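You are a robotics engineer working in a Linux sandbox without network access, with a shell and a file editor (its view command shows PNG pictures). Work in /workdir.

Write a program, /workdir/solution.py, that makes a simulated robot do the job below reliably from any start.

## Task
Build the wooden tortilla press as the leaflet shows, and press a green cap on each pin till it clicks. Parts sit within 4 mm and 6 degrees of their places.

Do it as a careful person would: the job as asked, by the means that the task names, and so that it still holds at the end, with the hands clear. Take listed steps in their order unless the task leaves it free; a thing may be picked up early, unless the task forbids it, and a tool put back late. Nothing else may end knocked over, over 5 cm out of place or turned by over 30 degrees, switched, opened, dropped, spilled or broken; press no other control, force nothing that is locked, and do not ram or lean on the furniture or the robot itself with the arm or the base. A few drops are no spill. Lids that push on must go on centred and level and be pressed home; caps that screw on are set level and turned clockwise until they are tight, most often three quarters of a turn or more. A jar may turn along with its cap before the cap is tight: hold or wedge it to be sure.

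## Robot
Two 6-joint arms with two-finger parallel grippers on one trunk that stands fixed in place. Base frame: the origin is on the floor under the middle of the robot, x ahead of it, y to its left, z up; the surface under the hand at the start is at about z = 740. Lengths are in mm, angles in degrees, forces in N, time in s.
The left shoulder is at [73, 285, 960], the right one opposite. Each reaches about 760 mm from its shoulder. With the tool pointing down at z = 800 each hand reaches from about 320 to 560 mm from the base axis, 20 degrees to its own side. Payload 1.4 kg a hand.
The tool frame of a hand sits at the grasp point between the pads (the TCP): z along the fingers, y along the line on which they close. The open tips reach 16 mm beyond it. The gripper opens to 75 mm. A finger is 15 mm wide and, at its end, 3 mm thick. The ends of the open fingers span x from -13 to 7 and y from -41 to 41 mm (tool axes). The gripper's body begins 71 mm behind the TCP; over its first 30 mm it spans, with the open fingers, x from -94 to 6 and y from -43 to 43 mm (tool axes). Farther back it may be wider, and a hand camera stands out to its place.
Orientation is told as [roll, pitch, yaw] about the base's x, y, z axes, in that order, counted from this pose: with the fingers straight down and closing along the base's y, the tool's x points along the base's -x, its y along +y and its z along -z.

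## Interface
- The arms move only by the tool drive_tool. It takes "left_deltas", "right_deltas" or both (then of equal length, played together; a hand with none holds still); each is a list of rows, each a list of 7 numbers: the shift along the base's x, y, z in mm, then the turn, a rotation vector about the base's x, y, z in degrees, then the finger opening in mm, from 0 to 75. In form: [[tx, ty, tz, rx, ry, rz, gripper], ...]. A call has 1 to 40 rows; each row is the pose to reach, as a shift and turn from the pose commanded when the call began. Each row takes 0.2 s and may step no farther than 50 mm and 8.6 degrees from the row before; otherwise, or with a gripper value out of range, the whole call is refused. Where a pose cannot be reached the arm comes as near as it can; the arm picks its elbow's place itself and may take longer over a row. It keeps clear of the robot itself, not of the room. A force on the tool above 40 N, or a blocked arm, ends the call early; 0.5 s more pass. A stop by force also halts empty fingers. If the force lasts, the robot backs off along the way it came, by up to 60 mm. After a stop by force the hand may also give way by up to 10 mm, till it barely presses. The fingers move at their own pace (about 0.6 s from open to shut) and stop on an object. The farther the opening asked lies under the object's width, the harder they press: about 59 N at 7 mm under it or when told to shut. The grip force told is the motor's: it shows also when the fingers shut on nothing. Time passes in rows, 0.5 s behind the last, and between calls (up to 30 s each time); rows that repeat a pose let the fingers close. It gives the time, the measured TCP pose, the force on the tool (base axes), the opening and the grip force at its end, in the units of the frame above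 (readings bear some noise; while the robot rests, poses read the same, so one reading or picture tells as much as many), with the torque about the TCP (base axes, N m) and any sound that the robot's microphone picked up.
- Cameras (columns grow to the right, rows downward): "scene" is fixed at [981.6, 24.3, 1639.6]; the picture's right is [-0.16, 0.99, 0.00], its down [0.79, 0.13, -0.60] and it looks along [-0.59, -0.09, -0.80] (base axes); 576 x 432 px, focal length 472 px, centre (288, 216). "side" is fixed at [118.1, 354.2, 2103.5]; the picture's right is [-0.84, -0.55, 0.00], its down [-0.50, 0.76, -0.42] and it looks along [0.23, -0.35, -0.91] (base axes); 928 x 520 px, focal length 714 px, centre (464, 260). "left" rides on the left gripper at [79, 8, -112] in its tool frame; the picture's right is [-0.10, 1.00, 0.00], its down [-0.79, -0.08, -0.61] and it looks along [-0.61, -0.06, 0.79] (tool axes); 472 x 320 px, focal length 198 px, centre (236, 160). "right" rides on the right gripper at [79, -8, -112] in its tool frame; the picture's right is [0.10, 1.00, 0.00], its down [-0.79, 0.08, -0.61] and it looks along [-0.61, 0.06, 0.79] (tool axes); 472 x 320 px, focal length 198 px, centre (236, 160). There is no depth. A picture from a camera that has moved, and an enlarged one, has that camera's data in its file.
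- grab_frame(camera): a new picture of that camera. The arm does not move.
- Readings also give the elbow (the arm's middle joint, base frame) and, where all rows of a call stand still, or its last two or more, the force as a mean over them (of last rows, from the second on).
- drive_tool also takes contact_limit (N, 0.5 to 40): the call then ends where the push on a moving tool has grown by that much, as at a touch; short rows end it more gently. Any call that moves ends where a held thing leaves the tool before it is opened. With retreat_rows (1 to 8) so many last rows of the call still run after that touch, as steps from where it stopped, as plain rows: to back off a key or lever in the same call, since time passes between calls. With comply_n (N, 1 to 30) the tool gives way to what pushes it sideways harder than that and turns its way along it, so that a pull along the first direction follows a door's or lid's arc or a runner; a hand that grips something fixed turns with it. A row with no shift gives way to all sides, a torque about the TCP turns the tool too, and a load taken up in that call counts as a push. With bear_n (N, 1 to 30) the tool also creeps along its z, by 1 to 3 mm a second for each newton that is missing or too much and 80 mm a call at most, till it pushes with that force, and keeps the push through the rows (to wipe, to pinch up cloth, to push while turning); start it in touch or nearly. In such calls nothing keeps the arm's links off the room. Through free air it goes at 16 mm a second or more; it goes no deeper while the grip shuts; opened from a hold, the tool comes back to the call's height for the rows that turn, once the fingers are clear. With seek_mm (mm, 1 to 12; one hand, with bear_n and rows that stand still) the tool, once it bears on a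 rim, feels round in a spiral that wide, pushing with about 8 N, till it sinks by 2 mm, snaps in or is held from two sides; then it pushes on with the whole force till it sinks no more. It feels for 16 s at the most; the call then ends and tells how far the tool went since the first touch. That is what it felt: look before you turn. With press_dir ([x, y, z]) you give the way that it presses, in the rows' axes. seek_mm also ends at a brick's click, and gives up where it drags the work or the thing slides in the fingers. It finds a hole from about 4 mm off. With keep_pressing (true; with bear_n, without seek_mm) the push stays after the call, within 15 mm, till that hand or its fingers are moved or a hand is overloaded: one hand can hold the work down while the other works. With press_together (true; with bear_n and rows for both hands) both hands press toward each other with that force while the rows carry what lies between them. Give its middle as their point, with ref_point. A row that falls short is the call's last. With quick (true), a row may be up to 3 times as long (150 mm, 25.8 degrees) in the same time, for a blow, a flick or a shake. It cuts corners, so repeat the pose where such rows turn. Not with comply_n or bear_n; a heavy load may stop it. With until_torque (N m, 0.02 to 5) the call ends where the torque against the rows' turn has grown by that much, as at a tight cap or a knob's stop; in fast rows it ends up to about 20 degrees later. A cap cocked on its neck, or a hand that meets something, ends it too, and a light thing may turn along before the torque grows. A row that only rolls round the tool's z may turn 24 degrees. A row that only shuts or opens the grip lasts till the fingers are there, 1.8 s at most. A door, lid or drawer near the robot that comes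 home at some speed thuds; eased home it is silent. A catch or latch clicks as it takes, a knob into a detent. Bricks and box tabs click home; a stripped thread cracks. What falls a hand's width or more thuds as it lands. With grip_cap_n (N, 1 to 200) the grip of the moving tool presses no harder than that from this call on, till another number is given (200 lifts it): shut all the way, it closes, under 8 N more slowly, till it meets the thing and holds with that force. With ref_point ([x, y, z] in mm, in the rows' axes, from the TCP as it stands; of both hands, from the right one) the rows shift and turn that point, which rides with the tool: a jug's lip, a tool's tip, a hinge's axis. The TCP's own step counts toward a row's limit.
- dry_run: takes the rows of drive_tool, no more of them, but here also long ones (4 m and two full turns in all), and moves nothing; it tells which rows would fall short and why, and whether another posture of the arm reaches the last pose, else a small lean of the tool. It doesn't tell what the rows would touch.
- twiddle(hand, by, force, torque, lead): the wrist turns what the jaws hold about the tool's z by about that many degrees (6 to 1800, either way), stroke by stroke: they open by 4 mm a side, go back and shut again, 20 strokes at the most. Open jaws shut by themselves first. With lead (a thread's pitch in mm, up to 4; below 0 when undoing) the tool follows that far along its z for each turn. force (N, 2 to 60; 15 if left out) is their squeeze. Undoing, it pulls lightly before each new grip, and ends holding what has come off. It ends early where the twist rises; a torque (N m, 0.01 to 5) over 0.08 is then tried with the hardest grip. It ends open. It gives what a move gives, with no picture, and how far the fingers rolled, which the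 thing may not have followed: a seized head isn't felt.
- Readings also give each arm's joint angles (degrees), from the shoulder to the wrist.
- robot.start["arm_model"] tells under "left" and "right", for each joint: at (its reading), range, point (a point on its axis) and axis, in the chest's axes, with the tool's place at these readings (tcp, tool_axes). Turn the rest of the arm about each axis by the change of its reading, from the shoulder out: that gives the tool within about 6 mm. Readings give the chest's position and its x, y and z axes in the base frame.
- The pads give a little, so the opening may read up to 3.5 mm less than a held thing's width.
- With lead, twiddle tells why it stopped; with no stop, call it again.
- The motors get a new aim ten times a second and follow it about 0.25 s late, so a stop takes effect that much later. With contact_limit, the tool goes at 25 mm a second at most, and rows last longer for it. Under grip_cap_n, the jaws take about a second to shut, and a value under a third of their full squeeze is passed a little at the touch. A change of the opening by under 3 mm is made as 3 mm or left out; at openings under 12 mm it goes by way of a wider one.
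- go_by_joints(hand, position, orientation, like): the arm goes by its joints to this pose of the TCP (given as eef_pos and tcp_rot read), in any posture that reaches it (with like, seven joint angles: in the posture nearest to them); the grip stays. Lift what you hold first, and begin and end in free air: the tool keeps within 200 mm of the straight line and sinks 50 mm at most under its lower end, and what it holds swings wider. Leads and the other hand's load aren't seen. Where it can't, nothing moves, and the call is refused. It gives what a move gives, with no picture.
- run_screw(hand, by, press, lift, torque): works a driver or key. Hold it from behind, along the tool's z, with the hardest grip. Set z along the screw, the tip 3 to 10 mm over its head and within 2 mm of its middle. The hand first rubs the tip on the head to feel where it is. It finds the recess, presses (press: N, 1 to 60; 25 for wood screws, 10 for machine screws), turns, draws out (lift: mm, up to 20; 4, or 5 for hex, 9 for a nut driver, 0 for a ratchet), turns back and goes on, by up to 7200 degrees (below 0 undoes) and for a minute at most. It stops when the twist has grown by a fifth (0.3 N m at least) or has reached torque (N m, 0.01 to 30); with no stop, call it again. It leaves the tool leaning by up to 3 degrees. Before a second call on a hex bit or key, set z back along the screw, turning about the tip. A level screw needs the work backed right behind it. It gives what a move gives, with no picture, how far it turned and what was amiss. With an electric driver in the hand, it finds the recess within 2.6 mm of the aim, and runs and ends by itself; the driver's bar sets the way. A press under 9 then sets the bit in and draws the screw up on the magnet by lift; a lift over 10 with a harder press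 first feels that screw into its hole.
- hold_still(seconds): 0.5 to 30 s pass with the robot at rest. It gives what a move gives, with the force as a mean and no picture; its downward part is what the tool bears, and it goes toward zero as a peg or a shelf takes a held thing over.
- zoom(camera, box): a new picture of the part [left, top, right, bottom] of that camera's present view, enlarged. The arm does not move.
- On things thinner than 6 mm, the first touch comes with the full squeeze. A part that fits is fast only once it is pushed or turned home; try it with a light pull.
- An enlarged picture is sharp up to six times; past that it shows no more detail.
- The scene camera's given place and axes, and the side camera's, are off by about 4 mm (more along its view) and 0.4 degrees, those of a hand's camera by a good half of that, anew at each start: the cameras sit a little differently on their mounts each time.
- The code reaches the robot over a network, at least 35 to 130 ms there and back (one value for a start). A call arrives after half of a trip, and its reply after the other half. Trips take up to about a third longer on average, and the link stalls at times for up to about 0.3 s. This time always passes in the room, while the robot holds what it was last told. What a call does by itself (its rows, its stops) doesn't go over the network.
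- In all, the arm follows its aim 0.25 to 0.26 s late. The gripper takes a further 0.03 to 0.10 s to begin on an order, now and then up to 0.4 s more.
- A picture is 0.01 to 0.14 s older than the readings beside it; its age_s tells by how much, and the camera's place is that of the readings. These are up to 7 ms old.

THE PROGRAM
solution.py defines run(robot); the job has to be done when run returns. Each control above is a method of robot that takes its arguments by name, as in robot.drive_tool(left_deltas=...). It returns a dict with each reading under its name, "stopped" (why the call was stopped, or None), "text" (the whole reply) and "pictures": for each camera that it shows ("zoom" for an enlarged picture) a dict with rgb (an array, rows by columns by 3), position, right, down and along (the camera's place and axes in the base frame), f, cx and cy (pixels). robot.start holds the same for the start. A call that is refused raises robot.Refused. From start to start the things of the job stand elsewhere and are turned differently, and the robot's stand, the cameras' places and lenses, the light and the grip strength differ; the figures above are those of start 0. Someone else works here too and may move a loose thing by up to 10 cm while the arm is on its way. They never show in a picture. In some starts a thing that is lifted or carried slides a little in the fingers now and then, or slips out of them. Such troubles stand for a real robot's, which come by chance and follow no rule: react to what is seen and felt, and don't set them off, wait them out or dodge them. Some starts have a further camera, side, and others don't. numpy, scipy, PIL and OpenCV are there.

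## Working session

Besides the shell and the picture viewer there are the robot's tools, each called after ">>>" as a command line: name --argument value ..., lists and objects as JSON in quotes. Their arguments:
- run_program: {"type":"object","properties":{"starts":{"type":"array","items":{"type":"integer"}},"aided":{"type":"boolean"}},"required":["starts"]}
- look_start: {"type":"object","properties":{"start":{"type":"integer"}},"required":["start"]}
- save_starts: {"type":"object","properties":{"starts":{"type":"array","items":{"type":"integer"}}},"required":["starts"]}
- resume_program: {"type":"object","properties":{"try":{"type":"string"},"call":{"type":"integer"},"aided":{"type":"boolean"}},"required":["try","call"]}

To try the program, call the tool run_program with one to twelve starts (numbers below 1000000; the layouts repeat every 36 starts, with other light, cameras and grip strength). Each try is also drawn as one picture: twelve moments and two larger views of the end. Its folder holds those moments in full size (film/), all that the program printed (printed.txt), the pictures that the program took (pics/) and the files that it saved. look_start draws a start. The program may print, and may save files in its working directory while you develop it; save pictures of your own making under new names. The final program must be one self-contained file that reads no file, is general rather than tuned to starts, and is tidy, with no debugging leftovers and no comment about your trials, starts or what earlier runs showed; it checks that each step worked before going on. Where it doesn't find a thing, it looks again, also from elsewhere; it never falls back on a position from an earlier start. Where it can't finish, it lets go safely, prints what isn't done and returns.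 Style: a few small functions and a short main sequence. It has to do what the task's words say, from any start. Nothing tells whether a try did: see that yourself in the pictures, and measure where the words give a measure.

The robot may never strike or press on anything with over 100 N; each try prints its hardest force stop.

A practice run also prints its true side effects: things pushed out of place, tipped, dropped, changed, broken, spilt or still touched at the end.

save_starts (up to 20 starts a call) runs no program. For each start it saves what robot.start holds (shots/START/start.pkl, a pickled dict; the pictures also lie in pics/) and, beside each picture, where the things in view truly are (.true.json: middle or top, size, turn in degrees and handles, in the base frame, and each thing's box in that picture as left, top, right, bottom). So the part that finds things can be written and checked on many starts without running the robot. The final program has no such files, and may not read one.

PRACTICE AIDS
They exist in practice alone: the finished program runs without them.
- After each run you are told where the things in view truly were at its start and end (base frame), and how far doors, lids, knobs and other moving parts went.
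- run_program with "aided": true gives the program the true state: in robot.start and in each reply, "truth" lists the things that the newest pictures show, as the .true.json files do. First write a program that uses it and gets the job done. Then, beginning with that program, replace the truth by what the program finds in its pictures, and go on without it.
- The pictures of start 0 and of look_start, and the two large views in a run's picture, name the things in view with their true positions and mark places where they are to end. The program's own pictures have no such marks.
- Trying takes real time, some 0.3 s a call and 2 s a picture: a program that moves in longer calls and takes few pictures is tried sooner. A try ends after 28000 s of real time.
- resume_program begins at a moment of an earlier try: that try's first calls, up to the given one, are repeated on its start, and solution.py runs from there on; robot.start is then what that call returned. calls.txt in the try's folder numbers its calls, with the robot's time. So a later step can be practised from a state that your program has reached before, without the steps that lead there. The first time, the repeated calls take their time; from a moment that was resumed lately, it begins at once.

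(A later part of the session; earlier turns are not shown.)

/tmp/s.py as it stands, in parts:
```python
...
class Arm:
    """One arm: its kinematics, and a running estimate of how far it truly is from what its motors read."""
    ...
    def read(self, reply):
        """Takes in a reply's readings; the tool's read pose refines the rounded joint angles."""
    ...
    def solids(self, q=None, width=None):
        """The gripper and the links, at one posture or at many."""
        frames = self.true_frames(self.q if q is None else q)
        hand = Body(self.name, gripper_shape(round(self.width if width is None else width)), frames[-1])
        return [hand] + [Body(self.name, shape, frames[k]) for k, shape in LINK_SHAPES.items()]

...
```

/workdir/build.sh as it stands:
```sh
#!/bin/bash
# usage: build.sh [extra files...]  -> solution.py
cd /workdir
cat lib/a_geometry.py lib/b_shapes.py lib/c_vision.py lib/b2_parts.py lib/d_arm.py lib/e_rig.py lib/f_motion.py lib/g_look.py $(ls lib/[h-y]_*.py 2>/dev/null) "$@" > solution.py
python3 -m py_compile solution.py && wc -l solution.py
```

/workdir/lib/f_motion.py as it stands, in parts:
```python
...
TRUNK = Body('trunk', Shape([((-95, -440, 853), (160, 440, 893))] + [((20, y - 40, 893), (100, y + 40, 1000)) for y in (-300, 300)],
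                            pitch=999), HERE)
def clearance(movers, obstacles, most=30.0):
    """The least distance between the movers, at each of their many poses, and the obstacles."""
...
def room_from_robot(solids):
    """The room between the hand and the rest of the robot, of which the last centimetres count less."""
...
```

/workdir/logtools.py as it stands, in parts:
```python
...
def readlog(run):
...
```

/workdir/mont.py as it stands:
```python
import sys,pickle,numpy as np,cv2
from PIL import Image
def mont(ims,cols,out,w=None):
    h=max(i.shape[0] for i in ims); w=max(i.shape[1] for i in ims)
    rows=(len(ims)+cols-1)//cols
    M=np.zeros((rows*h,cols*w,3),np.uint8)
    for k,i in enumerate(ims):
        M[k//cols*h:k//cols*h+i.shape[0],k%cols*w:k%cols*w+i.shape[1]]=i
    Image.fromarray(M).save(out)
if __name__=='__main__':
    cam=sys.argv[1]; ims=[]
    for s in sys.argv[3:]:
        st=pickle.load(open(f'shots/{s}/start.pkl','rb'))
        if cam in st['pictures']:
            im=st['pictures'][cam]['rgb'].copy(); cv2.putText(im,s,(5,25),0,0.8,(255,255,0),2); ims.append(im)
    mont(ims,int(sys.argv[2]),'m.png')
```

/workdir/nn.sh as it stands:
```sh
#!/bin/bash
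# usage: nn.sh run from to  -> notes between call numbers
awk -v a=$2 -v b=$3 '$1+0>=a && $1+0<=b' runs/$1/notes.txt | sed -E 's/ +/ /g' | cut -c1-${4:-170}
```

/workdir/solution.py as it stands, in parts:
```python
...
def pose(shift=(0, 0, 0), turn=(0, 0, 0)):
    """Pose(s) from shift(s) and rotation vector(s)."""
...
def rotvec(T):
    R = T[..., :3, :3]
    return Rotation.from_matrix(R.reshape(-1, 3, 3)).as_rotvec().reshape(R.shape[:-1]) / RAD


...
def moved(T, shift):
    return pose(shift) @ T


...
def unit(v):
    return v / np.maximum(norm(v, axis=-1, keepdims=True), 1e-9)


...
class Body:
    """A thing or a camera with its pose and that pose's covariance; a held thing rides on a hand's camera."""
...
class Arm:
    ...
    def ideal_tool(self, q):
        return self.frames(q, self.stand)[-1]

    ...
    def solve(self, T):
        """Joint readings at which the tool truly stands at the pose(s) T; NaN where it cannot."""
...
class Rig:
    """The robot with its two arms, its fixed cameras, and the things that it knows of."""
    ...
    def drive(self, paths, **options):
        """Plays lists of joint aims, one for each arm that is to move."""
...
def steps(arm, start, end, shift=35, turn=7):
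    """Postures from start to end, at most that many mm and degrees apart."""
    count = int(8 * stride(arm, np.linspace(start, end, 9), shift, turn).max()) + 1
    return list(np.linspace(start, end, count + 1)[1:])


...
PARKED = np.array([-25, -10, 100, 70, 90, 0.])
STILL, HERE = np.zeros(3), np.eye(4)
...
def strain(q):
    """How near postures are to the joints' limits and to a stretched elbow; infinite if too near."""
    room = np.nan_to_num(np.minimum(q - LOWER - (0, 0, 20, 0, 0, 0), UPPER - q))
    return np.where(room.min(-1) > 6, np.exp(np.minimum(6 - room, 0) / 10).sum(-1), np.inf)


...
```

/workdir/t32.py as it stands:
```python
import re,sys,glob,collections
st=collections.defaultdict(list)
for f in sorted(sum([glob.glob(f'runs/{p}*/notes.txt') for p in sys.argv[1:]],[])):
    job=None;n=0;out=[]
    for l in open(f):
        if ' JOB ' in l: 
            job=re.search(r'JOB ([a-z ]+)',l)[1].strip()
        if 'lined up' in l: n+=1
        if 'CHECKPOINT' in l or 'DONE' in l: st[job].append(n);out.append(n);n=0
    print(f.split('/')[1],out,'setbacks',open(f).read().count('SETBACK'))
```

>>> run_program --starts '[18,19,20,21,22,23,24,25]' --aided true

```text
start 18: the program ran to its end; ended at 418 s after 351 calls; force stops 0; side effects: none; picture: runs/031_start18/film.png
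truly, at the start (base frame, mm): short post middle [618.0, -101.0, 747.0], turned 87.0 degrees; short post middle [310.0, 298.0, 789.0], turned 95.0 degrees; tall post middle [237.0, 136.0, 802.0], turned 178.0 degrees; tall post middle [292.0, 200.0, 802.0], turned -69.0 degrees; press lid middle [427.0, 590.0, 775.0], turned -90.0 degrees; press lever middle [261.0, 372.0, 764.0], turned 94.0 degrees; hinge pin middle [385.0, 95.0, 762.0], turned -90.0 degrees; hinge pin middle [385.0, 25.0, 762.0], turned -90.0 degrees; pin cap middle [287.0, 95.0, 762.0], turned -90.0 degrees; pin cap middle [287.0, 25.0, 762.0], turned -90.0 degrees; press bed middle [442.0, 305.0, 766.0], turned -90.0 degrees; tortilla press work board middle [377.0, 305.0, 753.0], turned -90.0 degrees; folded teal t-shirt middle [363.0, -268.0, 771.0], turned -89.0 degrees; folded white t-shirt middle [361.0, -265.0, 750.0], turned -91.0 degrees
truly, at the end (base frame, mm): short post middle [420.0, 417.0, 793.0], turned 90.0 degrees; short post middle [464.0, 417.0, 793.0], turned 90.0 degrees; tall post middle [464.0, 193.0, 806.0], turned -90.0 degrees; tall post middle [420.0, 193.0, 806.0], turned -90.0 degrees; press lid middle [442.0, 329.0, 803.0], turned -90.0 degrees; press lever middle [261.0, 372.0, 764.0], turned 94.0 degrees; hinge pin middle [385.0, 95.0, 762.0], turned -90.0 degrees; hinge pin middle [385.0, 25.0, 762.0], turned -90.0 degrees; pin cap middle [287.0, 95.0, 762.0], turned -90.0 degrees; pin cap middle [287.0, 25.0, 762.0], turned -90.0 degrees; tortilla press work board middle [377.0, 305.0, 753.0], turned -90.0 degrees; press bed middle [442.0, 305.0, 766.0], turned -90.0 degrees; folded teal t-shirt middle [363.0, -268.0, 771.0], turned -89.0 degrees; folded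 white t-shirt middle [361.0, -265.0, 750.0], turned -91.0 degrees; leaflet middle [734.0, 226.0, 873.0], turned -105.0 degrees; yellow t-shirt middle [610.0, -251.0, 768.0], its own corners (two of the hem, then the upper outer ends) [[547.0, -233.0, 742.0], [576.0, -320.0, 742.0], [606.0, -347.0, 741.0], [566.0, -169.0, 741.0]], the middle of its top edge [710.0, -272.0, 742.0], 20% lying open
lid: the lid is not where it should be
pin: it found no way there; nothing moved
pin: it found no way there; nothing moved
pin: it found no way there; nothing moved
pin: it found no way there; nothing moved
pin: it found no way there; nothing moved
pin: it found no way there; nothing moved
pin: it found no way there; nothing moved
pin: it found no way there; nothing moved
pin: it found no way there; nothing moved
pin: it found no way there; nothing moved
GAVE UP the pin could not be fitted

start 19: the program ran to its end; ended at 1178 s after 1006 calls; force stops 0; side effects: none; picture: runs/031_start19/film.png
truly, at the start (base frame, mm): short post middle [333.0, -302.0, 789.0], turned 178.0 degrees; short post middle [442.0, -342.0, 789.0], turned 78.0 degrees; tall post middle [675.0, -360.0, 747.0], turned -109.0 degrees; tall post middle [496.0, -274.0, 802.0], turned -169.0 degrees; press lid middle [442.0, 338.0, 775.0], turned 74.0 degrees; press lever middle [359.0, 7.0, 764.0], turned -95.0 degrees; hinge pin middle [435.0, -155.0, 762.0], turned -90.0 degrees; hinge pin middle [435.0, -225.0, 762.0], turned -90.0 degrees; pin cap middle [336.0, -155.0, 762.0], turned -90.0 degrees; pin cap middle [336.0, -225.0, 762.0], turned -90.0 degrees; tortilla press work board middle [427.0, 55.0, 753.0], turned -90.0 degrees; press bed middle [492.0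, 55.0, 766.0], turned -90.0 degrees; folded teal t-shirt middle [413.0, -518.0, 771.0], turned -89.0 degrees; folded white t-shirt middle [411.0, -515.0, 750.0], turned -91.0 degrees
truly, at the end (base frame, mm): short post middle [513.0, 167.0, 793.0], turned -89.0 degrees; short post middle [470.0, 167.0, 793.0], turned 90.0 degrees; tall post middle [471.0, -58.0, 806.0], turned -90.0 degrees; tall post middle [514.0, -57.0, 806.0], turned -89.0 degrees; press lid middle [490.0, 78.0, 803.0], turned -90.0 degrees; press lever middle [491.0, 66.0, 838.0], turned -90.0 degrees; hinge pin middle [490.0, 167.0, 812.0], turned -89.0 degrees; hinge pin middle [491.0, -58.0, 838.0], turned -89.0 degrees; pin cap middle [532.0, 168.0, 812.0], turned -89.0 degrees; pin cap middle [533.0, -57.0, 838.0], turned -89.0 degrees; folded teal t-shirt middle [413.0, -518.0, 771.0], turned -89.0 degrees; folded white t-shirt middle [411.0, -515.0, 750.0], turned -91.0 degrees
short post: the short post does not go in
cap: the cap does not go in

start 20: the program ran to its end; ended at 796 s after 612 calls; force stops 0; side effects: none; picture: runs/031_start20/film.png
truly, at the start (base frame, mm): short post middle [316.0, -287.0, 789.0], turned 101.0 degrees; short post middle [323.0, -211.0, 789.0], turned -62.0 degrees; tall post middle [549.0, -412.0, 802.0], turned -76.0 degrees; tall post middle [655.0, -342.0, 790.0], turned 85.0 degrees; press lid middle [568.0, 269.0, 775.0], turned -32.0 degrees; press lever middle [390.0, 29.0, 764.0], turned 83.0 degrees; hinge pin middle [485.0, -255.0, 762.0], turned -90.0 degrees; hinge pin middle [485.0, -325.0, 762.0], turned -90.0 degrees; pin cap middle [386.0, -255.0, 762.0], turned -90.0 degrees; pin cap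 middle [386.0, -325.0, 762.0], turned -90.0 degrees; tortilla press work board middle [477.0, -45.0, 753.0], turned -90.0 degrees; press bed middle [542.0, -45.0, 766.0], turned -90.0 degrees
truly, at the end (base frame, mm): short post middle [521.0, 67.0, 793.0], turned 90.0 degrees; short post middle [564.0, 67.0, 793.0], turned -90.0 degrees; tall post middle [565.0, -157.0, 806.0], turned -90.0 degrees; tall post middle [521.0, -157.0, 806.0], turned 90.0 degrees; press lid middle [543.0, -21.0, 803.0], turned -90.0 degrees; press lever middle [544.0, -35.0, 838.0], turned -90.0 degrees; hinge pin middle [542.0, 68.0, 812.0], turned -90.0 degrees; hinge pin middle [541.0, -158.0, 838.0], turned -91.0 degrees; pin cap middle [584.0, 68.0, 812.0], turned -90.0 degrees; pin cap middle [583.0, -158.0, 838.0], turned -91.0 degrees; folded teal t-shirt middle [463.0, -618.0, 771.0], turned -89.0 degrees; folded white t-shirt middle [461.0, -615.0, 750.0], turned -91.0 degrees

start 21: the program ran to its end; ended at 604 s after 520 calls; force stops 0; side effects: none; picture: runs/031_start21/film.png
truly, at the start (base frame, mm): short post middle [579.0, -172.0, 759.0], turned 92.0 degrees; short post middle [517.0, -303.0, 789.0], turned -67.0 degrees; tall post middle [243.0, -200.0, 802.0], turned -90.0 degrees; tall post middle [395.0, -294.0, 802.0], turned -132.0 degrees; press lid middle [530.0, 335.0, 775.0], turned -102.0 degrees; press lever middle [287.0, 126.0, 764.0], turned -90.0 degrees; hinge pin middle [385.0, -155.0, 762.0], turned -90.0 degrees; hinge pin middle [385.0, -225.0, 762.0], turned -90.0 degrees; pin cap middle [286.0, -155.0, 762.0], turned -90.0 degrees; pin cap middle [286.0, -225.0, 762.0], turned -90.0 degrees;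 tortilla press work board middle [377.0, 55.0, 753.0], turned -90.0 degrees; press bed middle [442.0, 55.0, 766.0], turned -90.0 degrees; folded teal t-shirt middle [363.0, -518.0, 771.0], turned -89.0 degrees; folded white t-shirt middle [361.0, -515.0, 750.0], turned -91.0 degrees; leaflet middle [696.0, -19.0, 873.0], turned -88.0 degrees
truly, at the end (base frame, mm): short post middle [420.0, 167.0, 793.0], turned 90.0 degrees; short post middle [464.0, 167.0, 793.0], turned -90.0 degrees; tall post middle [420.0, -57.0, 806.0], turned -89.0 degrees; tall post middle [464.0, -57.0, 806.0], turned -91.0 degrees; press lid middle [443.0, 79.0, 803.0], turned -90.0 degrees; press lever middle [287.0, 126.0, 764.0], turned -90.0 degrees; hinge pin middle [311.0, -34.0, 760.0], turned -25.0 degrees; hinge pin middle [385.0, -225.0, 762.0], turned -90.0 degrees; pin cap middle [286.0, -155.0, 762.0], turned -90.0 degrees; pin cap middle [286.0, -225.0, 762.0], turned -90.0 degrees; folded teal t-shirt middle [363.0, -518.0, 771.0], turned -89.0 degrees; folded white t-shirt middle [361.0, -515.0, 750.0], turned -91.0 degrees; yellow t-shirt middle [610.0, -501.0, 768.0], its own corners (two of the hem, then the upper outer ends) [[547.0, -483.0, 742.0], [575.0, -570.0, 742.0], [606.0, -597.0, 741.0], [566.0, -419.0, 741.0]], the middle of its top edge [709.0, -522.0, 742.0], 20% lying open
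pin: no good grip on the pin
pin: no good grip on the pin
pin: a move fell short
pin: a move fell short
pin: a move fell short
pin: a move fell short
pin: a move fell short
pin: a move fell short
pin: a move fell short
pin: a move fell short
GAVE UP the pin could not be fitted

start 22: the program ran to its end; ended at 1727 s after 1441 calls; force stops 1, the hardest at 40 N; side effects: none; picture: runs/031_start22/film.png
truly, at the start (base frame, mm): short post middle [349.0, -359.0, 789.0], turned 147.0 degrees; short post middle [518.0, -354.0, 789.0], turned 46.0 degrees; tall post middle [702.0, -313.0, 747.0], turned 104.0 degrees; tall post middle [425.0, -347.0, 802.0], turned 104.0 degrees; press lid middle [576.0, 308.0, 775.0], turned -117.0 degrees; press lever middle [342.0, 74.0, 764.0], turned 96.0 degrees; hinge pin middle [485.0, -205.0, 762.0], turned -90.0 degrees; hinge pin middle [485.0, -275.0, 762.0], turned -90.0 degrees; pin cap middle [386.0, -205.0, 762.0], turned -90.0 degrees; pin cap middle [386.0, -275.0, 762.0], turned -90.0 degrees; tortilla press work board middle [477.0, 5.0, 753.0], turned -90.0 degrees; press bed middle [542.0, 5.0, 766.0], turned -90.0 degrees; folded teal t-shirt middle [463.0, -568.0, 771.0], turned -89.0 degrees; folded white t-shirt middle [461.0, -565.0, 750.0], turned -91.0 degrees
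truly, at the end (base frame, mm): short post middle [521.0, 116.0, 793.0], turned 91.0 degrees; short post middle [565.0, 116.0, 793.0], turned 91.0 degrees; tall post middle [524.0, -109.0, 806.0], turned 91.0 degrees; tall post middle [567.0, -108.0, 806.0], turned 91.0 degrees; press lid middle [544.0, 28.0, 803.0], turned -89.0 degrees; press lever middle [545.0, 13.0, 838.0], turned -89.0 degrees; hinge pin middle [541.0, 117.0, 812.0], turned -89.0 degrees; hinge pin middle [545.0, -109.0, 838.0], turned -90.0 degrees; pin cap middle [587.0, -109.0, 838.0], turned -90.0 degrees; pin cap middle [582.0, 117.0, 812.0], turned -89.0 degrees; folded teal t-shirt middle [463.0, -568.0, 771.0], turned -89.0 degrees; folded white t-shirt middle [461.0, -565.0, 750.0], turned -91.0 degrees
lid: stopped in row 10 (right hand): the arm was blocked; the commanded pose is now the measured one
cap: it found no way there; nothing moved
cap: the cap does not go in
cap: the cap does not go in
cap: stopped in row 6 (left hand): the force on the tool passed its limit at 40 N (the readings are from after the stop); the commanded pose is now the measured one

start 23: the program ran to its end; ended at 868 s after 720 calls; force stops 0; side effects: none; picture: runs/031_start23/film.png
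truly, at the start (base frame, mm): short post middle [529.0, -164.0, 789.0], turned 122.0 degrees; short post middle [416.0, -388.0, 789.0], turned -123.0 degrees; tall post middle [229.0, -214.0, 802.0], turned 84.0 degrees; tall post middle [521.0, -356.0, 802.0], turned -141.0 degrees; press lid middle [494.0, 280.0, 775.0], turned -23.0 degrees; press lever middle [248.0, 164.0, 764.0], turned -85.0 degrees; hinge pin middle [385.0, -205.0, 762.0], turned -90.0 degrees; hinge pin middle [385.0, -275.0, 762.0], turned -90.0 degrees; pin cap middle [286.0, -205.0, 762.0], turned -90.0 degrees; pin cap middle [286.0, -275.0, 762.0], turned -90.0 degrees; tortilla press work board middle [377.0, 5.0, 753.0], turned -90.0 degrees; press bed middle [442.0, 5.0, 766.0], turned -90.0 degrees; folded teal t-shirt middle [363.0, -568.0, 771.0], turned -89.0 degrees; folded white t-shirt middle [361.0, -565.0, 750.0], turned -91.0 degrees; leaflet middle [690.0, -70.0, 873.0], turned -97.0 degrees
truly, at the end (base frame, mm): short post middle [465.0, 117.0, 794.0], turned 90.0 degrees; short post middle [421.0, 117.0, 793.0], turned -90.0 degrees; tall post middle [421.0, -107.0, 806.0], turned 90.0 degrees; tall post middle [465.0, -107.0, 806.0], turned -90.0 degrees; press lid middle [442.0, 30.0, 803.0], turned -91.0 degrees; press lever middle [444.0, 16.0, 838.0], turned -90.0 degrees; hinge pin middle [441.0, -107.0, 838.0], turned -90.0 degrees; hinge pin middle [442.0, 118.0, 812.0], turned -90.0 degrees; pin cap middle [483.0, -107.0, 838.0], turned -89.0 degrees; pin cap middle [483.0, 118.0, 813.0], turned -91.0 degrees; folded teal t-shirt middle [363.0, -568.0, 771.0], turned -89.0 degrees; folded white t-shirt middle [361.0, -565.0, 750.0], turned -91.0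 degrees; yellow t-shirt middle [610.0, -551.0, 768.0], its own corners (two of the hem, then the upper outer ends) [[547.0, -533.0, 742.0], [575.0, -620.0, 742.0], [606.0, -647.0, 741.0], [566.0, -469.0, 741.0]], the middle of its top edge [709.0, -572.0, 742.0], 20% lying open

start 24: the program ran to its end; ended at 953 s after 744 calls; force stops 0; side effects: none; picture: runs/031_start24/film.png
truly, at the start (base frame, mm): short post middle [380.0, -203.0, 789.0], turned -100.0 degrees; short post middle [596.0, -564.0, 777.0], turned -24.0 degrees; tall post middle [648.0, -476.0, 756.0], turned 168.0 degrees; tall post middle [291.0, -453.0, 802.0], turned 119.0 degrees; press lid middle [527.0, 129.0, 775.0], turned 9.0 degrees; press lever middle [296.0, -109.0, 764.0], turned 77.0 degrees; hinge pin middle [435.0, -355.0, 762.0], turned -90.0 degrees; hinge pin middle [435.0, -425.0, 762.0], turned -90.0 degrees; pin cap middle [337.0, -355.0, 762.0], turned -90.0 degrees; pin cap middle [337.0, -425.0, 762.0], turned -90.0 degrees; tortilla press work board middle [427.0, -145.0, 753.0], turned -90.0 degrees; press bed middle [492.0, -145.0, 766.0], turned -90.0 degrees; folded teal t-shirt middle [413.0, -718.0, 771.0], turned -89.0 degrees; folded white t-shirt middle [411.0, -715.0, 750.0], turned -91.0 degrees
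truly, at the end (base frame, mm): short post middle [514.0, -33.0, 793.0], turned -90.0 degrees; short post middle [471.0, -33.0, 793.0], turned 90.0 degrees; tall post middle [471.0, -257.0, 806.0], turned -90.0 degrees; tall post middle [515.0, -257.0, 806.0], turned 90.0 degrees; press lid middle [493.0, -121.0, 803.0], turned -90.0 degrees; press lever middle [493.0, -135.0, 838.0], turned -90.0 degrees; hinge pin middle [491.0, -258.0, 838.0], turned -90.0 degrees; hinge pin middle [492.0, -32.0, 812.0], turned -90.0 degrees; pin cap middle [534.0, -32.0, 812.0], turned -90.0 degrees; pin cap middle [533.0, -258.0, 838.0], turned -90.0 degrees; tortilla press work board middle [427.0, -145.0, 753.0], turned -90.0 degrees; press bed middle [492.0, -145.0, 766.0], turned -90.0 degrees; folded teal t-shirt middle [413.0, -718.0, 771.0], turned -89.0 degrees; folded white t-shirt middle [411.0, -715.0, 750.0], turned -91.0 degrees

start 25: the program ran to its end; ended at 952 s after 707 calls; force stops 0; side effects: none; picture: runs/031_start25/film.png
truly, at the start (base frame, mm): short post middle [456.0, -190.0, 789.0], turned -104.0 degrees; short post middle [535.0, -103.0, 789.0], turned 2.0 degrees; tall post middle [524.0, -145.0, 802.0], turned 136.0 degrees; tall post middle [341.0, -252.0, 802.0], turned 96.0 degrees; press lid middle [383.0, 389.0, 775.0], turned -74.0 degrees; press lever middle [269.0, 81.0, 764.0], turned 104.0 degrees; hinge pin middle [385.0, -105.0, 762.0], turned -90.0 degrees; hinge pin middle [385.0, -175.0, 762.0], turned -90.0 degrees; pin cap middle [286.0, -105.0, 762.0], turned -90.0 degrees; pin cap middle [286.0, -175.0, 762.0], turned -90.0 degrees; folded teal t-shirt middle [363.0, -468.0, 771.0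], turned -89.0 degrees; folded white t-shirt middle [361.0, -465.0, 750.0], turned -91.0 degrees; tortilla press work board middle [377.0, 105.0, 753.0], turned -90.0 degrees; press bed middle [442.0, 105.0, 766.0], turned -90.0 degrees; yellow t-shirt middle [610.0, -451.0, 768.0], its own corners (two of the hem, then the upper outer ends) [[547.0, -433.0, 742.0], [575.0, -520.0, 742.0], [606.0, -547.0, 741.0], [566.0, -369.0, 741.0]], the middle of its top edge [709.0, -472.0, 742.0], 20% lying open
truly, at the end (base frame, mm): short post middle [465.0, 217.0, 793.0], turned -90.0 degrees; short post middle [421.0, 217.0, 793.0], turned 90.0 degrees; tall post middle [465.0, -8.0, 806.0], turned 90.0 degrees; tall post middle [422.0, -8.0, 806.0], turned 90.0 degrees; press lid middle [443.0, 128.0, 803.0], turned -90.0 degrees; press lever middle [444.0, 114.0, 838.0], turned -90.0 degrees; hinge pin middle [442.0, 217.0, 812.0], turned -89.0 degrees; hinge pin middle [443.0, -9.0, 838.0], turned -90.0 degrees; pin cap middle [485.0, -8.0, 838.0], turned -90.0 degrees; pin cap middle [483.0, 218.0, 812.0], turned -89.0 degrees; folded teal t-shirt middle [363.0, -468.0, 771.0], turned -89.0 degrees; folded white t-shirt middle [361.0, -465.0, 750.0], turned -91.0 degrees; yellow t-shirt middle [610.0, -451.0, 768.0], its own corners (two of the hem, then the upper outer ends) [[547.0, -433.0, 742.0], [575.0, -520.0, 742.0], [606.0, -547.0, 741.0], [566.0, -369.0, 741.0]], the middle of its top edge [709.0, -472.0, 742.0], 20% lying open; press bed middle [443.0, 105.0, 766.0], turned -90.0 degrees; tortilla press work board middle [377.0, 105.0, 753.0], turned -90.0 degrees
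tall post: the short post is not to be found
lid: the lid is not where it should be
pin: it found no way there; nothing moved
pin: it found no way there; nothing moved
pin: a move fell short
```

```bash
cd /workdir; python3 t32.py 031; grep -E "JOB|SETBACK|STOPPED" runs/031_start18/notes.txt | cut -c1-330 | head -20; ./nn.sh 031_start18 300 345 200 | grep -v -E "step|lined" | tail -30; tail -22 runs/031_start18/calls.txt
```

```text
031_start18 [2, 1, 1, 1, 2] setbacks 11
031_start19 [1, 2, 19, 1, 6, 1, 3, 1, 1, 13] setbacks 2
031_start20 [1, 1, 3, 1, 4, 1, 2, 1, 1, 1] setbacks 0
031_start21 [1, 1, 1, 1, 2] setbacks 10
031_start22 [10, 3, 1, 5, 1, 1, 3, 1, 32, 8] setbacks 5
031_start23 [1, 2, 1, 1, 7, 4, 1, 3, 1, 2] setbacks 0
031_start24 [1, 1, 10, 2, 2, 1, 6, 2, 1, 1] setbacks 0
031_start25 [1, 2, 1, 1, 2, 1, 8, 1, 1, 2] setbacks 5
5 JOB tall post (21.8, -112, 54.1) 0
83 JOB short post (21.8, 112, 41.5) 0
117 JOB tall post (-21.8, -112, 54.1) 0
150 JOB short post (-21.8, 112, 41.5) 0
240 JOB lid (0, 0, 28) 0
244 SETBACK the lid is not where it should be
244 JOB lid (0, 0, 28) 1
313 JOB pin (-0.8, 112, 61.3) 0
314 STOPPED None ['time: 395.2', "left hand out of reach, approached as far as the arm can: row 32 (row 32: the arm would meet the robot's body; short by 3.0 mm and 0.0 degrees)", "left joints allow a turn about the tool's z of: [170.0, -70.0]"]
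315 SETBACK it found no way there; nothing moved
315 JOB pin (-0.8, 112, 61.3) 1
317 STOPPED None ['time: 397.1', "left hand out of reach, approached as far as the arm can: row 1 (row 1: the arm would meet the robot's body; short by 6.0 mm and 1.0 degrees)", "left joints allow a turn about the tool's z of: [170.0, -70.0]"]
318 SETBACK it found no way there; nothing moved
318 JOB pin (-0.8, 112, 61.3) 2
320 STOPPED None ['time: 399.0', "left hand out of reach, approached as far as the arm can: row 1 (row 1: the arm would meet the robot's body; short by 6.0 mm and 1.0 degrees)", "left joints allow a turn about the tool's z of: [170.0, -70.0]"]
321 SETBACK it found no way there; nothing moved
321 JOB pin (-0.8, 112, 61.3) 3
323 STOPPED None ['time: 400.9', "left hand out of reach, approached as far as the arm can: row 1 (row 1: the arm would meet the robot's body; short by 6.0 mm and 1.0 degrees)", "left joints allow a turn about the tool's z of: [170.0, -70.0]"]
324 SETBACK it found no way there; nothing moved
324 JOB pin (-0.8, 112, 61.3) 4
315 SETBACK it found no way there; nothing moved
315 JOB pin (-0.8, 112, 61.3) 1
317 STOPPED None ['time: 397.1', "left hand out of reach, approached as far as the arm can: row 1 (row 1: the arm would meet the robot's body; short by 6.0 mm and 1.0 degrees)", "left joints allow a t
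318 SETBACK it found no way there; nothing moved
318 JOB pin (-0.8, 112, 61.3) 2
320 STOPPED None ['time: 399.0', "left hand out of reach, approached as far as the arm can: row 1 (row 1: the arm would meet the robot's body; short by 6.0 mm and 1.0 degrees)", "left joints allow a t
321 SETBACK it found no way there; nothing moved
321 JOB pin (-0.8, 112, 61.3) 3
323 STOPPED None ['time: 400.9', "left hand out of reach, approached as far as the arm can: row 1 (row 1: the arm would meet the robot's body; short by 6.0 mm and 1.0 degrees)", "left joints allow a t
324 SETBACK it found no way there; nothing moved
324 JOB pin (-0.8, 112, 61.3) 4
326 STOPPED None ['time: 402.9', "left hand out of reach, approached as far as the arm can: row 1 (row 1: the arm would meet the robot's body; short by 6.0 mm and 1.0 degrees)", "left joints allow a t
327 SETBACK it found no way there; nothing moved
327 JOB pin (-0.8, 112, 61.3) 5
329 STOPPED None ['time: 404.8', "left hand out of reach, approached as far as the arm can: row 1 (row 1: the arm would meet the robot's body; short by 6.0 mm and 1.0 degrees)", "left joints allow a t
330 SETBACK it found no way there; nothing moved
330 JOB pin (-0.8, 112, 61.3) 6
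332 STOPPED None ['time: 406.7', "left hand out of reach, approached as far as the arm can: row 1 (row 1: the arm would meet the robot's body; short by 6.0 mm and 1.0 degrees)", "left joints allow a t
333 SETBACK it found no way there; nothing moved
333 JOB pin (-0.8, 112, 61.3) 7
335 STOPPED None ['time: 408.6', "left hand out of reach, approached as far as the arm can: row 1 (row 1: the arm would meet the robot's body; short by 6.0 mm and 1.0 degrees)", "left joints allow a t
336 SETBACK it found no way there; nothing moved
336 JOB pin (-0.8, 112, 61.3) 8
338 STOPPED None ['time: 410.5', "left hand out of reach, approached as far as the arm can: row 1 (row 1: the arm would meet the robot's body; short by 6.0 mm and 1.0 degrees)", "left joints allow a t
339 SETBACK it found no way there; nothing moved
339 JOB pin (-0.8, 112, 61.3) 9
341 STOPPED None ['time: 412.4', "left hand out of reach, approached as far as the arm can: row 1 (row 1: the arm would meet the robot's body; short by 5.0 mm and 1.0 degrees)", "left joints allow a t
342 SETBACK it found no way there; nothing moved
342 GAVE UP the pin could not be fitted
344 STOPPED None ['time: 414.4', "left hand out of reach, approached as far as the arm can: row 1 (row 1: the arm would meet the robot's body; short by 5.0 mm and 1.0 degrees)", "left joints allow a t
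317 398.2 s drive_tool
318 399.0 s drive_tool
319 400.1 s drive_tool
320 400.9 s drive_tool
321 402.1 s drive_tool
322 402.9 s drive_tool
323 404.0 s drive_tool
324 404.8 s drive_tool
325 405.9 s drive_tool
326 406.7 s drive_tool
327 407.8 s drive_tool
328 408.6 s drive_tool
329 409.7 s drive_tool
330 410.5 s drive_tool
331 411.6 s drive_tool
332 412.4 s drive_tool
333 413.6 s drive_tool
334 414.4 s drive_tool
335 415.5 s drive_tool
336 416.3 s drive_tool
337 417.4 s drive_tool
338 418.2 s drive_tool
```

```bash
cd /workdir && grep -E "JOB pin|SETBACK|STOPPED|plan pin" runs/031_start21/notes.txt | cut -c1-420 | head -60
```

```text
262 JOB pin (-0.8, 112, 61.3) 0
262 plan pin 5.55 0 [(0, 1, 4), (3, 1, 4)] 63
262 plan pin 5.42 0 [(0, 1, 4), (3, 1, 4)] 92
272 plan pin 8.78 0 [(0, 1, 112), (290, 1, 112), (290, 1, 6), (2, 1, 6)] 136
284 plan pin 5.29 0 [(0, 1, 4), (3, 1, 4)] 83
293 plan pin 8.75 0 [(0, 1, 112), (290, 1, 112), (290, 1, 6), (2, 1, 6)] 126
305 plan pin 5.31 0 [(0, 1, 4), (3, 1, 4)] 85
316 plan pin 8.76 0 [(0, 1, 112), (290, 1, 112), (290, 1, 6), (2, 1, 6)] 127
327 plan pin 5.32 0 [(0, 1, 4), (3, 1, 4)] 85
337 plan pin 8.78 0 [(0, 1, 112), (290, 1, 112), (290, 1, 6), (2, 1, 6)] 132
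349 SETBACK no good grip on the pin
349 JOB pin (-0.8, 112, 61.3) 1
354 plan pin 5.68 0 [(0, 1, 4), (3, 1, 4)] 63
354 plan pin 5.5 0 [(0, 1, 4), (3, 1, 4)] 85
365 plan pin 8.98 0 [(0, 1, 112), (167, 1, 112), (167, 1, 4), (3, 1, 4)] 126
378 plan pin 5.39 0 [(0, 1, 4), (3, 1, 4)] 72
387 plan pin 9.02 0 [(0, 1, 112), (167, 1, 112), (167, 1, 4), (3, 1, 4)] 126
399 plan pin 5.28 0 [(0, 1, 4), (3, 1, 4)] 62
409 plan pin 8.93 0 [(0, 1, 112), (167, 1, 112), (167, 1, 4), (3, 1, 4)] 118
421 plan pin 5.42 0 [(0, 1, 4), (3, 1, 4)] 78
432 plan pin 8.94 0 [(0, 1, 112), (167, 1, 112), (167, 1, 4), (3, 1, 4)] 123
444 SETBACK no good grip on the pin
444 JOB pin (-0.8, 112, 61.3) 2
449 plan pin 6.03 0 [(0, 1, 4), (3, 1, 4)] 67
449 plan pin 5.29 0 [(0, 1, 6), (2, 1, 6)] 46
461 plan pin 4.08 0 [(0, 1, 112), (2, 1, 112)] 5
462 STOPPED None ['time: 565.4', "right hand out of reach, approached as far as the arm can: row 37 (row 37: the arm would meet the robot's body; short by 9.0 mm and 1.0 degrees)", "right joints allow a turn about the tool's z of: [50.0, -180.0]"]
463 SETBACK a move fell short
463 JOB pin (-0.8, 112, 61.3) 3
467 plan pin 4.1 0 [(0, 1, 112), (2, 1, 112)] 6
468 STOPPED None ['time: 567.4', "right hand out of reach, approached as far as the arm can: row 1 (row 1: the arm would meet the robot's body; short by 14.0 mm and 1.0 degrees)", "right joints allow a turn about the tool's z of: [60.0, -180.0]"]
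469 SETBACK a move fell short
469 JOB pin (-0.8, 112, 61.3) 4
473 plan pin 4.09 0 [(0, 1, 112), (2, 1, 112)] 6
474 STOPPED None ['time: 569.4', "right hand out of reach, approached as far as the arm can: row 1 (row 1: the arm would meet the robot's body; short by 13.0 mm and 1.0 degrees)", "right joints allow a turn about the tool's z of: [60.0, -180.0]"]
475 SETBACK a move fell short
475 JOB pin (-0.8, 112, 61.3) 5
479 plan pin 4.11 0 [(0, 1, 112), (2, 1, 112)] 6
480 STOPPED None ['time: 571.4', "right hand out of reach, approached as far as the arm can: row 1 (row 1: the arm would meet the robot's body; short by 11.0 mm and 1.0 degrees)", "right joints allow a turn about the tool's z of: [50.0, -180.0]"]
481 SETBACK a move fell short
481 JOB pin (-0.8, 112, 61.3) 6
485 plan pin 4.1 0 [(0, 1, 112), (2, 1, 112)] 6
486 STOPPED None ['time: 573.4', "right hand out of reach, approached as far as the arm can: row 1 (row 1: the arm would meet the robot's body; short by 10.0 mm and 1.0 degrees)", "right joints allow a turn about the tool's z of: [50.0, -180.0]"]
487 SETBACK a move fell short
487 JOB pin (-0.8, 112, 61.3) 7
491 plan pin 4.1 0 [(0, 1, 112), (2, 1, 112)] 6
492 STOPPED None ['time: 575.3', "right hand out of reach, approached as far as the arm can: row 1 (row 1: the arm would meet the robot's body; short by 10.0 mm and 1.0 degrees)", "right joints allow a turn about the tool's z of: [60.0, -180.0]"]
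493 SETBACK a move fell short
493 JOB pin (-0.8, 112, 61.3) 8
497 plan pin 4.09 0 [(0, 1, 112), (2, 1, 112)] 6
498 STOPPED None ['time: 577.3', "right hand out of reach, approached as far as the arm can: row 1 (row 1: the arm would meet the robot's body; short by 10.0 mm and 1.0 degrees)", "right joints allow a turn about the tool's z of: [10.0, -180.0]"]
499 SETBACK a move fell short
499 JOB pin (-0.8, 112, 61.3) 9
503 plan pin 4.1 0 [(0, 1, 112), (2, 1, 112)] 6
504 STOPPED None ['time: 579.2', "right hand out of reach, approached as far as the arm can: row 1 (row 1: the arm would meet the robot's body; short by 12.0 mm and 1.0 degrees)", "right joints allow a turn about the tool's z of: [60.0, -180.0]"]
505 SETBACK a move fell short
```

```bash
cd /workdir && cat ck.py logtools.py; cat dry.py | head -60; grep -l "robot's body" runs/*/notes.txt | tr '\n' ' '; grep -h "STOPPED" runs/0[23]*/notes.txt | grep -o "(row [0-9]*: [^;]*" | sed -E 's/row [0-9]+//' | sort | uniq -c
```

```text
exec(open('load.py').read())
import gzip
_G=globals()
class _U(pickle.Unpickler):
    def persistent_load(s,n): return _G.get(n)
def loadck(run,i=-1):
    fs=sorted(glob.glob(folder(run)+'/ck_*.pkl'),key=lambda f:float(f.split('ck_')[1].split('_')[0]));return _U(gzip.open(fs[i])).load()
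def commanded(rig,arm,k):
    D=np.array(k[arm.name+'_deltas']);C=arm.ideal_tool(arm.aim);return pose(C[:3,3]+D[:,:3])@pose(turn=D[:,3:6])@pose(turn=rotvec(C))
import pickle,cv2,glob,os,numpy as np
def folder(run): return (glob.glob(f'runs/{run}') or sorted(glob.glob(f'runs/{run}*')))[-1]
def _unpack(d):
    d=dict(d)
    if d.get('pictures'): d['pictures']={k:dict(p,rgb=cv2.imread(p['file'])[...,::-1].copy()) for k,p in d['pictures'].items()}
    return d
def readlog(run):
    D=folder(run);f=open(D+'/log.pkl','rb');start=pickle.load(f);L=[]
    while True:
        try: n,k,r=pickle.load(f)
        except (EOFError,pickle.UnpicklingError): break
        L.append((n,k,r))
    files=sorted(glob.glob(D+'/pics/*.png'),key=lambda f:-int(os.path.basename(f).split('_')[0]))
    first=[f for f in files if os.path.basename(f).startswith('000')];files=[f for f in files if f not in first]
    for k,p in (start.get('pictures') or {}).items(): p['file']=f'{D}/pics/000_{k}.png'
    for n,k,r in L:
        if not isinstance(r,str):
            for k,p in (r.get('pictures') or {}).items(): p['file']=files.pop() if files else None
    return _unpack(start),L
class EndOfLog(BaseException): pass
class Replay:
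    replaying=True
    class Refused(Exception): pass
    def __init__(s,run,upto=None): s.start,s.L=readlog(run);s.i=0;s.run=run;s.upto=upto or len(s.L)
    def __getattr__(s,n):
        def call(**k):
            if s.i>=s.upto: raise EndOfLog(s.i)
            m,kk,r=s.L[s.i];s.i+=1
            if m!=n or kk.get('camera')!=k.get('camera'): raise EndOfLog(f'diverged at {s.i}: {m} vs {n}')
            if isinstance(r,str): raise s.Refused(r)
            return _unpack(r)
        return call
# kinematic stand-in for catching plain bugs before a real run
import sys,pickle,numpy as np,time
src=open('solution.py').read();G={'NOTES':'/tmp/notes.txt'};exec(compile(src,'solution.py','exec'),G);globals().update({k:G[k] for k in('pose','rotvec','Arm','inv','Rotation')})
class Replay:
    class Refused(Exception): pass
    def __init__(s,n):
        s.start=pickle.load(open(f'shots/{n}/start.pkl','rb'));s.A={h:Arm(h,s.start) for h in('left','right')};s.C={h:a.ideal_tool(a.q) for h,a in s.A.items()};s.w=dict(left=75,right=75);s.n=0;s.rows=0
    def reply(s):
        r=dict(s.start,text='',pictures={})
        for h,a in s.A.items():
            C=s.C[h];r[h+'_eef_pos']=C[:3,3];r[h+'_tcp_rot']=Rotation.from_matrix(C[:3,:3]*(-1,1,-1)).as_euler('xyz',degrees=True);r[h+'_joint angles']=np.insert(a.solve(C),2,0);r[h+'_width']=s.w[h]
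        return r
    def drive_tool(s,**k):
        s.n+=1
        for h in s.A:
            if h+'_deltas' in k:
                D=np.array(k[h+'_deltas'],float);P=pose(D[:,:3],D[:,3:6]);P0=np.concatenate([[np.eye(4)],P[:-1]]);s.rows+=len(D)
                assert np.linalg.norm(P[:,:3,3]-P0[:,:3,3],axis=1).max()<50 and np.linalg.norm(rotvec(P@inv(P0)),axis=1).max()<8.6,'row too long'
                d=D[-1];C=s.C[h];s.C[h]=pose(C[:3,3]+d[:3])@pose(turn=d[3:6])@pose(turn=rotvec(C));s.w[h]=d[6] or 14
        return s.reply()
    def go_by_joints(s,**k): return s.reply()
    def grab_frame(s,camera): p=s.start['pictures'][camera];return dict(pictures={camera:dict(p,rgb=p['rgb']*(camera in('scene','side')))})
    def zoom(s,camera,box): p=s.start['pictures'][camera];return dict(pictures={'zoom':dict(p,rgb=p['rgb']*(camera in('scene','side')))})
r=Replay(int(sys.argv[1]));t=time.time();G['run'](r);print(r.n,'calls',r.rows,'rows',round(time.time()-t,1),'s')
runs/022_start42/notes.txt runs/029_start79/notes.txt runs/031_start18/notes.txt runs/031_start21/notes.txt runs/031_start25/notes.txt      25 (: the arm would meet the robot's body
```

```bash
cd /workdir && cat load.py; ls cache | head -30; grep -ln "dry_run" *.py; cat > t33.py <<'E'
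exec(open('ck.py').read())
import re
np.set_printoptions(precision=1,suppress=True,linewidth=200)
for run in ['022_start42','029_start79','031_start18','031_start21','031_start25']:
    S,L=readlog(run);n=0
    for i,(nm,k,r) in enumerate(L):
        if not isinstance(r,str) and "robot's body" in r['text'] and n<3:
            h=re.search(r'(left|right) hand out of reach',r['text'])[1];a=Arm(h,S);q=np.delete(r[h+'_joint angles'],2);n+=1
            sol=a.solids(q[None],r[h+'_width'])
            print(run,i+1,h,q,'tcp',np.array(r[h+'_eef_pos']),'w',r[h+'_width'],'room',room_from_robot(sol),[round(float(clearance([b],[TRUNK],99.)[0])) for b in sol], 'other',np.delete(r[('left' if h=='right' else 'right')+'_joint angles'],2))
E
python3 t33.py
```

```text
import sys,pickle,glob,json,time,os
for f in sorted(glob.glob('lib/[a-y]*.py'),key=lambda f:f.replace('b2_','c2_').replace('c_','c1_')): exec(compile(open(f).read(),f,'exec'))
from mont import mont
from logtools import *
np.set_printoptions(precision=2,suppress=True,linewidth=200)
def things(n):
    T={}
    for f in glob.glob(f'shots/{n%36}/pics/*.true.json'):
        for t in json.load(open(f))['things']: T[(t['name'],tuple(t.get('centre',t.get('top',[]))))]=t
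    return list(T.values())
def draw(v,bodies,sc=1,solids=None):
    im=cv2.resize(v.rgb,None,fx=sc,fy=sc,interpolation=cv2.INTER_CUBIC)
    for b in bodies:
        k=visible_edges(v,b,solids or bodies);u=(outline(v,b,k)[1]*sc).astype(int);im[u[:,1],u[:,0]]=(0,255,255)
    return im
class Stub:
    def __init__(s,n): s.start=pickle.load(open(f'shots/{n}/start.pkl','rb'))
def cached(run):
    rig,views=pickle.load(open(f'cache/{run}.pkl','rb'))
    for v in views: v.image=cv2.GaussianBlur(v.rgb.astype(np.float32),(0,0),.7)
    n=int(run.split('start')[1]);th=things(n);bed=np.array([t['centre'] for t in th if t['name']=='press bed'][0])-(0,0,14)
    for t in th: t['p']=carry(rig.stage.T,[np.array(t.get('centre',(0,0,0)))-bed])[0]
    return rig,views,th
RUNS=sorted(os.path.basename(f)[:-4] for f in glob.glob('cache/0*.pkl'))
def note(*a): print(*[round(float(x),2) if isinstance(x,(float,np.floating)) else x for x in a])
015_start38.pkl
015_start40.pkl
015_start42.pkl
015_start43.pkl
015_start45.pkl
015_start45.png
015_start47.pkl
015_start47.png
015_start75.pkl
015_start75.png
015_start77.pkl
015_start77.png
016_start36.pkl
016_start49.pkl
016_start50.pkl
016_start51.pkl
016_start52.pkl
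016_start53.pkl
w015_start38.pkl
w015_start40.pkl
w015_start42.pkl
w015_start43.pkl
w015_start45.pkl
w015_start47.pkl
w015_start75.pkl
w015_start77.pkl
w016_start36.pkl
w016_start49.pkl
w016_start50.pkl
w016_start51.pkl
t1.py
022_start42 58 right [ 55.7  18.  131.9  57.4 114.8 -77. ] tcp [ 247.1 -218.5  849.8] w 75.0 room [-5.] [-20, -25, 58, 20, 54] other [-25.2 -10.3 100.5  70.3  90.3  -0.1]
029_start79 403 right [ 53.3  15.1 141.4 -18.5 112.4  29.8] tcp [316.6 -28.1 813.7] w 44.0 room [2.7] [63, -26, 51, 16, 11] other [-25.2 -10.9 100.6  70.8  89.6  -0.4]
031_start18 314 left [ 49.3  12.2 138.3   0.3 119.1  41. ] tcp [319.8  83.2 814.2] w 32.9 room [0.7] [80, -27, 60, 28, 3] other [-24.7 -10.6 100.3  69.9  90.4   0.4]
031_start18 317 left [ 49.5  12.2 138.3  -0.3 119.4  41. ] tcp [321.1  81.4 815.8] w 32.9 room [0.9] [80, -27, 60, 28, 4] other [-24.7 -10.6 100.3  69.9  90.4   0.4]
031_start18 320 left [ 49.5  12.2 138.3  -0.3 119.4  41. ] tcp [321.   81.4 815.8] w 32.9 room [0.9] [80, -27, 60, 28, 4] other [-24.7 -10.6 100.3  69.9  90.4   0.4]
031_start21 462 right [ 68.9  41.6  91.6  13.  131.5  58.6] tcp [324.  156.  835.2] w 19.3 room [1.4] [64, -26, 47, 15, 6] other [-25.5 -10.8 100.7  70.4  90.3   0.3]
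031_start21 468 right [ 68.8  41.6  91.6  12.9 131.5  58.6] tcp [324.8 156.2 835.7] w 19.3 room [1.4] [65, -26, 47, 15, 6] other [-25.5 -10.8 100.7  70.4  90.3   0.3]
031_start21 474 right [ 68.9  41.6  91.5  12.9 131.5  58.6] tcp [324.5 156.4 835.6] w 19.3 room [1.3] [64, -26, 48, 15, 5] other [-25.5 -10.8 100.7  70.4  90.3   0.3]
031_start25 338 right [ 50.9  19.2 129.2  15.2 124.1  62.3] tcp [316.6 -80.4 802.3] w 32.2 room [1.3] [78, -24, 59, 28, 5] other [-24.9 -10.3 100.5  70.1  90.5   0.3]
031_start25 341 right [ 52.1  18.  129.2  16.  126.   64.3] tcp [316.8 -77.3 810.1] w 32.2 room [0.7] [73, -25, 64, 23, 3] other [-24.9 -10.3 100.5  70.1  90.5   0.3]
031_start25 350 right [ 53.8  17.9 133.1   9.8 132.3  68.6] tcp [321.4 -80.5 809.1] w 32.2 room [3.] [64, -25, 56, 12, 15] other [-25.  -10.4 100.6  70.1  90.6   0.4]
```

```bash
cd /workdir && tail -3 runs/031_start21/calls.txt; ls runs/031_start21/film; python3 - <<'E'
import cv2,glob,numpy as np
f=sorted(glob.glob('runs/031_start21/film/*.png'));print(f[-4:])
a=cv2.imread(f[-1]);print(a.shape)
b=[cv2.imread(x) for x in f[-2:]]
h=min(x.shape[0] for x in b)
cv2.imwrite('m.png',np.hstack([cv2.resize(x,(int(x.shape[1]*600/x.shape[0]),600)) for x in b]))
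E
```

```text
518 599.8 s zoom
519 599.9 s zoom
520 604.3 s drive_tool
00_0s.png
01_20s.png
02_74s.png
03_105s.png
04_133s.png
05_168s.png
06_199s.png
07_260s.png
08_329s.png
09_409s.png
10_506s.png
11_604s.png
['runs/031_start21/film/08_329s.png', 'runs/031_start21/film/09_409s.png', 'runs/031_start21/film/10_506s.png', 'runs/031_start21/film/11_604s.png']
(400, 640, 3)
```

View /workdir/runs/031_start21/film.png

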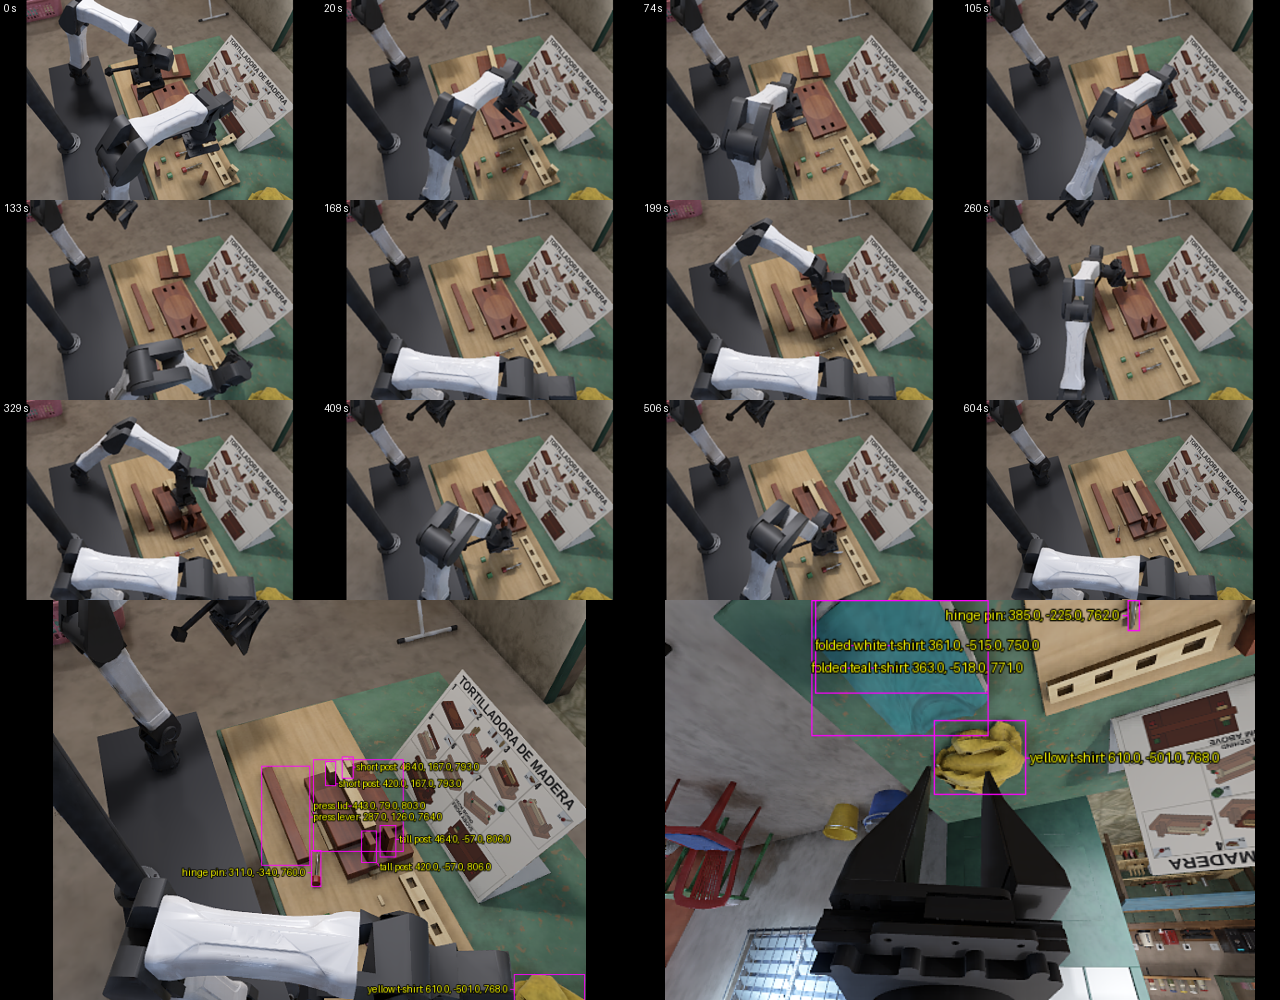

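```bash
cd /workdir && cat > xi.py <<'E'
def run(robot):
    import pickle
    rig=Rig(robot);out=[];R=np.random.default_rng(1)
    rig.drive({arm: steps(arm, arm.aim, PARKED) for arm in rig.arms})
    def parts(arm,q):
        sol=arm.solids(q,30)
        hand, upper_arm, forearm, wrist, camera = sol
        folded=[Body('', b.shape, inv(upper_arm.local) @ b.local) for b in (hand, camera)]
        return np.array([clearance([b],[TRUNK],99.) for b in (hand,forearm,wrist,camera)]+[clearance([b],[Body('',upper_arm.shape,HERE)],99.) for b in folded]).T
    for arm in rig.arms:
        n=0
        while n<450:
            N=400
            p=R.uniform((170,-450,760),(420,450,960),(N,3))
            z=unit(np.array([.2,0,-1])+R.normal(0,.55,(N,3)));x=unit(np.cross(z,R.normal(size=(N,3))))
            T=pose(p);T[:,:3,:3]=np.stack([x,np.cross(z,x),z],-1)
            q=arm.solve(T);ok=np.isfinite(strain(q));T,q=T[ok],q[ok]
            c=parts(arm,q).min(1)
            for t in T[(c>-22)&(c<-8)]:
                d=unit(np.array([1,0,.5])+R.normal(0,.5,3))
                P=moved(t,np.outer(np.linspace(70,0,29),d));Q=arm.solve(P)
                if not np.isfinite(strain(Q)).all() or parts(arm,Q[:1]).min()<30: continue
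                lead=np.linspace(arm.aim,Q[0],12)[1:-1]+np.outer(np.sin(np.linspace(0,np.pi,12)[1:-1]),(0,-25,0,0,0,0))
                A=arm.ideal_tool(np.vstack([lead,Q]));s=arm.ideal_tool(arm.aim)
                rows=np.c_[A[:,:3,3]-s[:3,3],rotvec(A@inv(s)),np.full(len(A),30.)].tolist()
                try: r=robot.dry_run(**{arm.name+'_deltas':rows})['text']
                except robot.Refused as e: r='REFUSED '+str(e)
                out.append((arm.name,np.vstack([lead,Q]),r));n+=1
    pickle.dump(out,open('dry.pkl','wb'))
    for o in out[:4]: print(o[2][:500])
E
./build.sh xi.py && echo "def note(*a): pass" >> solution.py
```

```text
1794 solution.py
```

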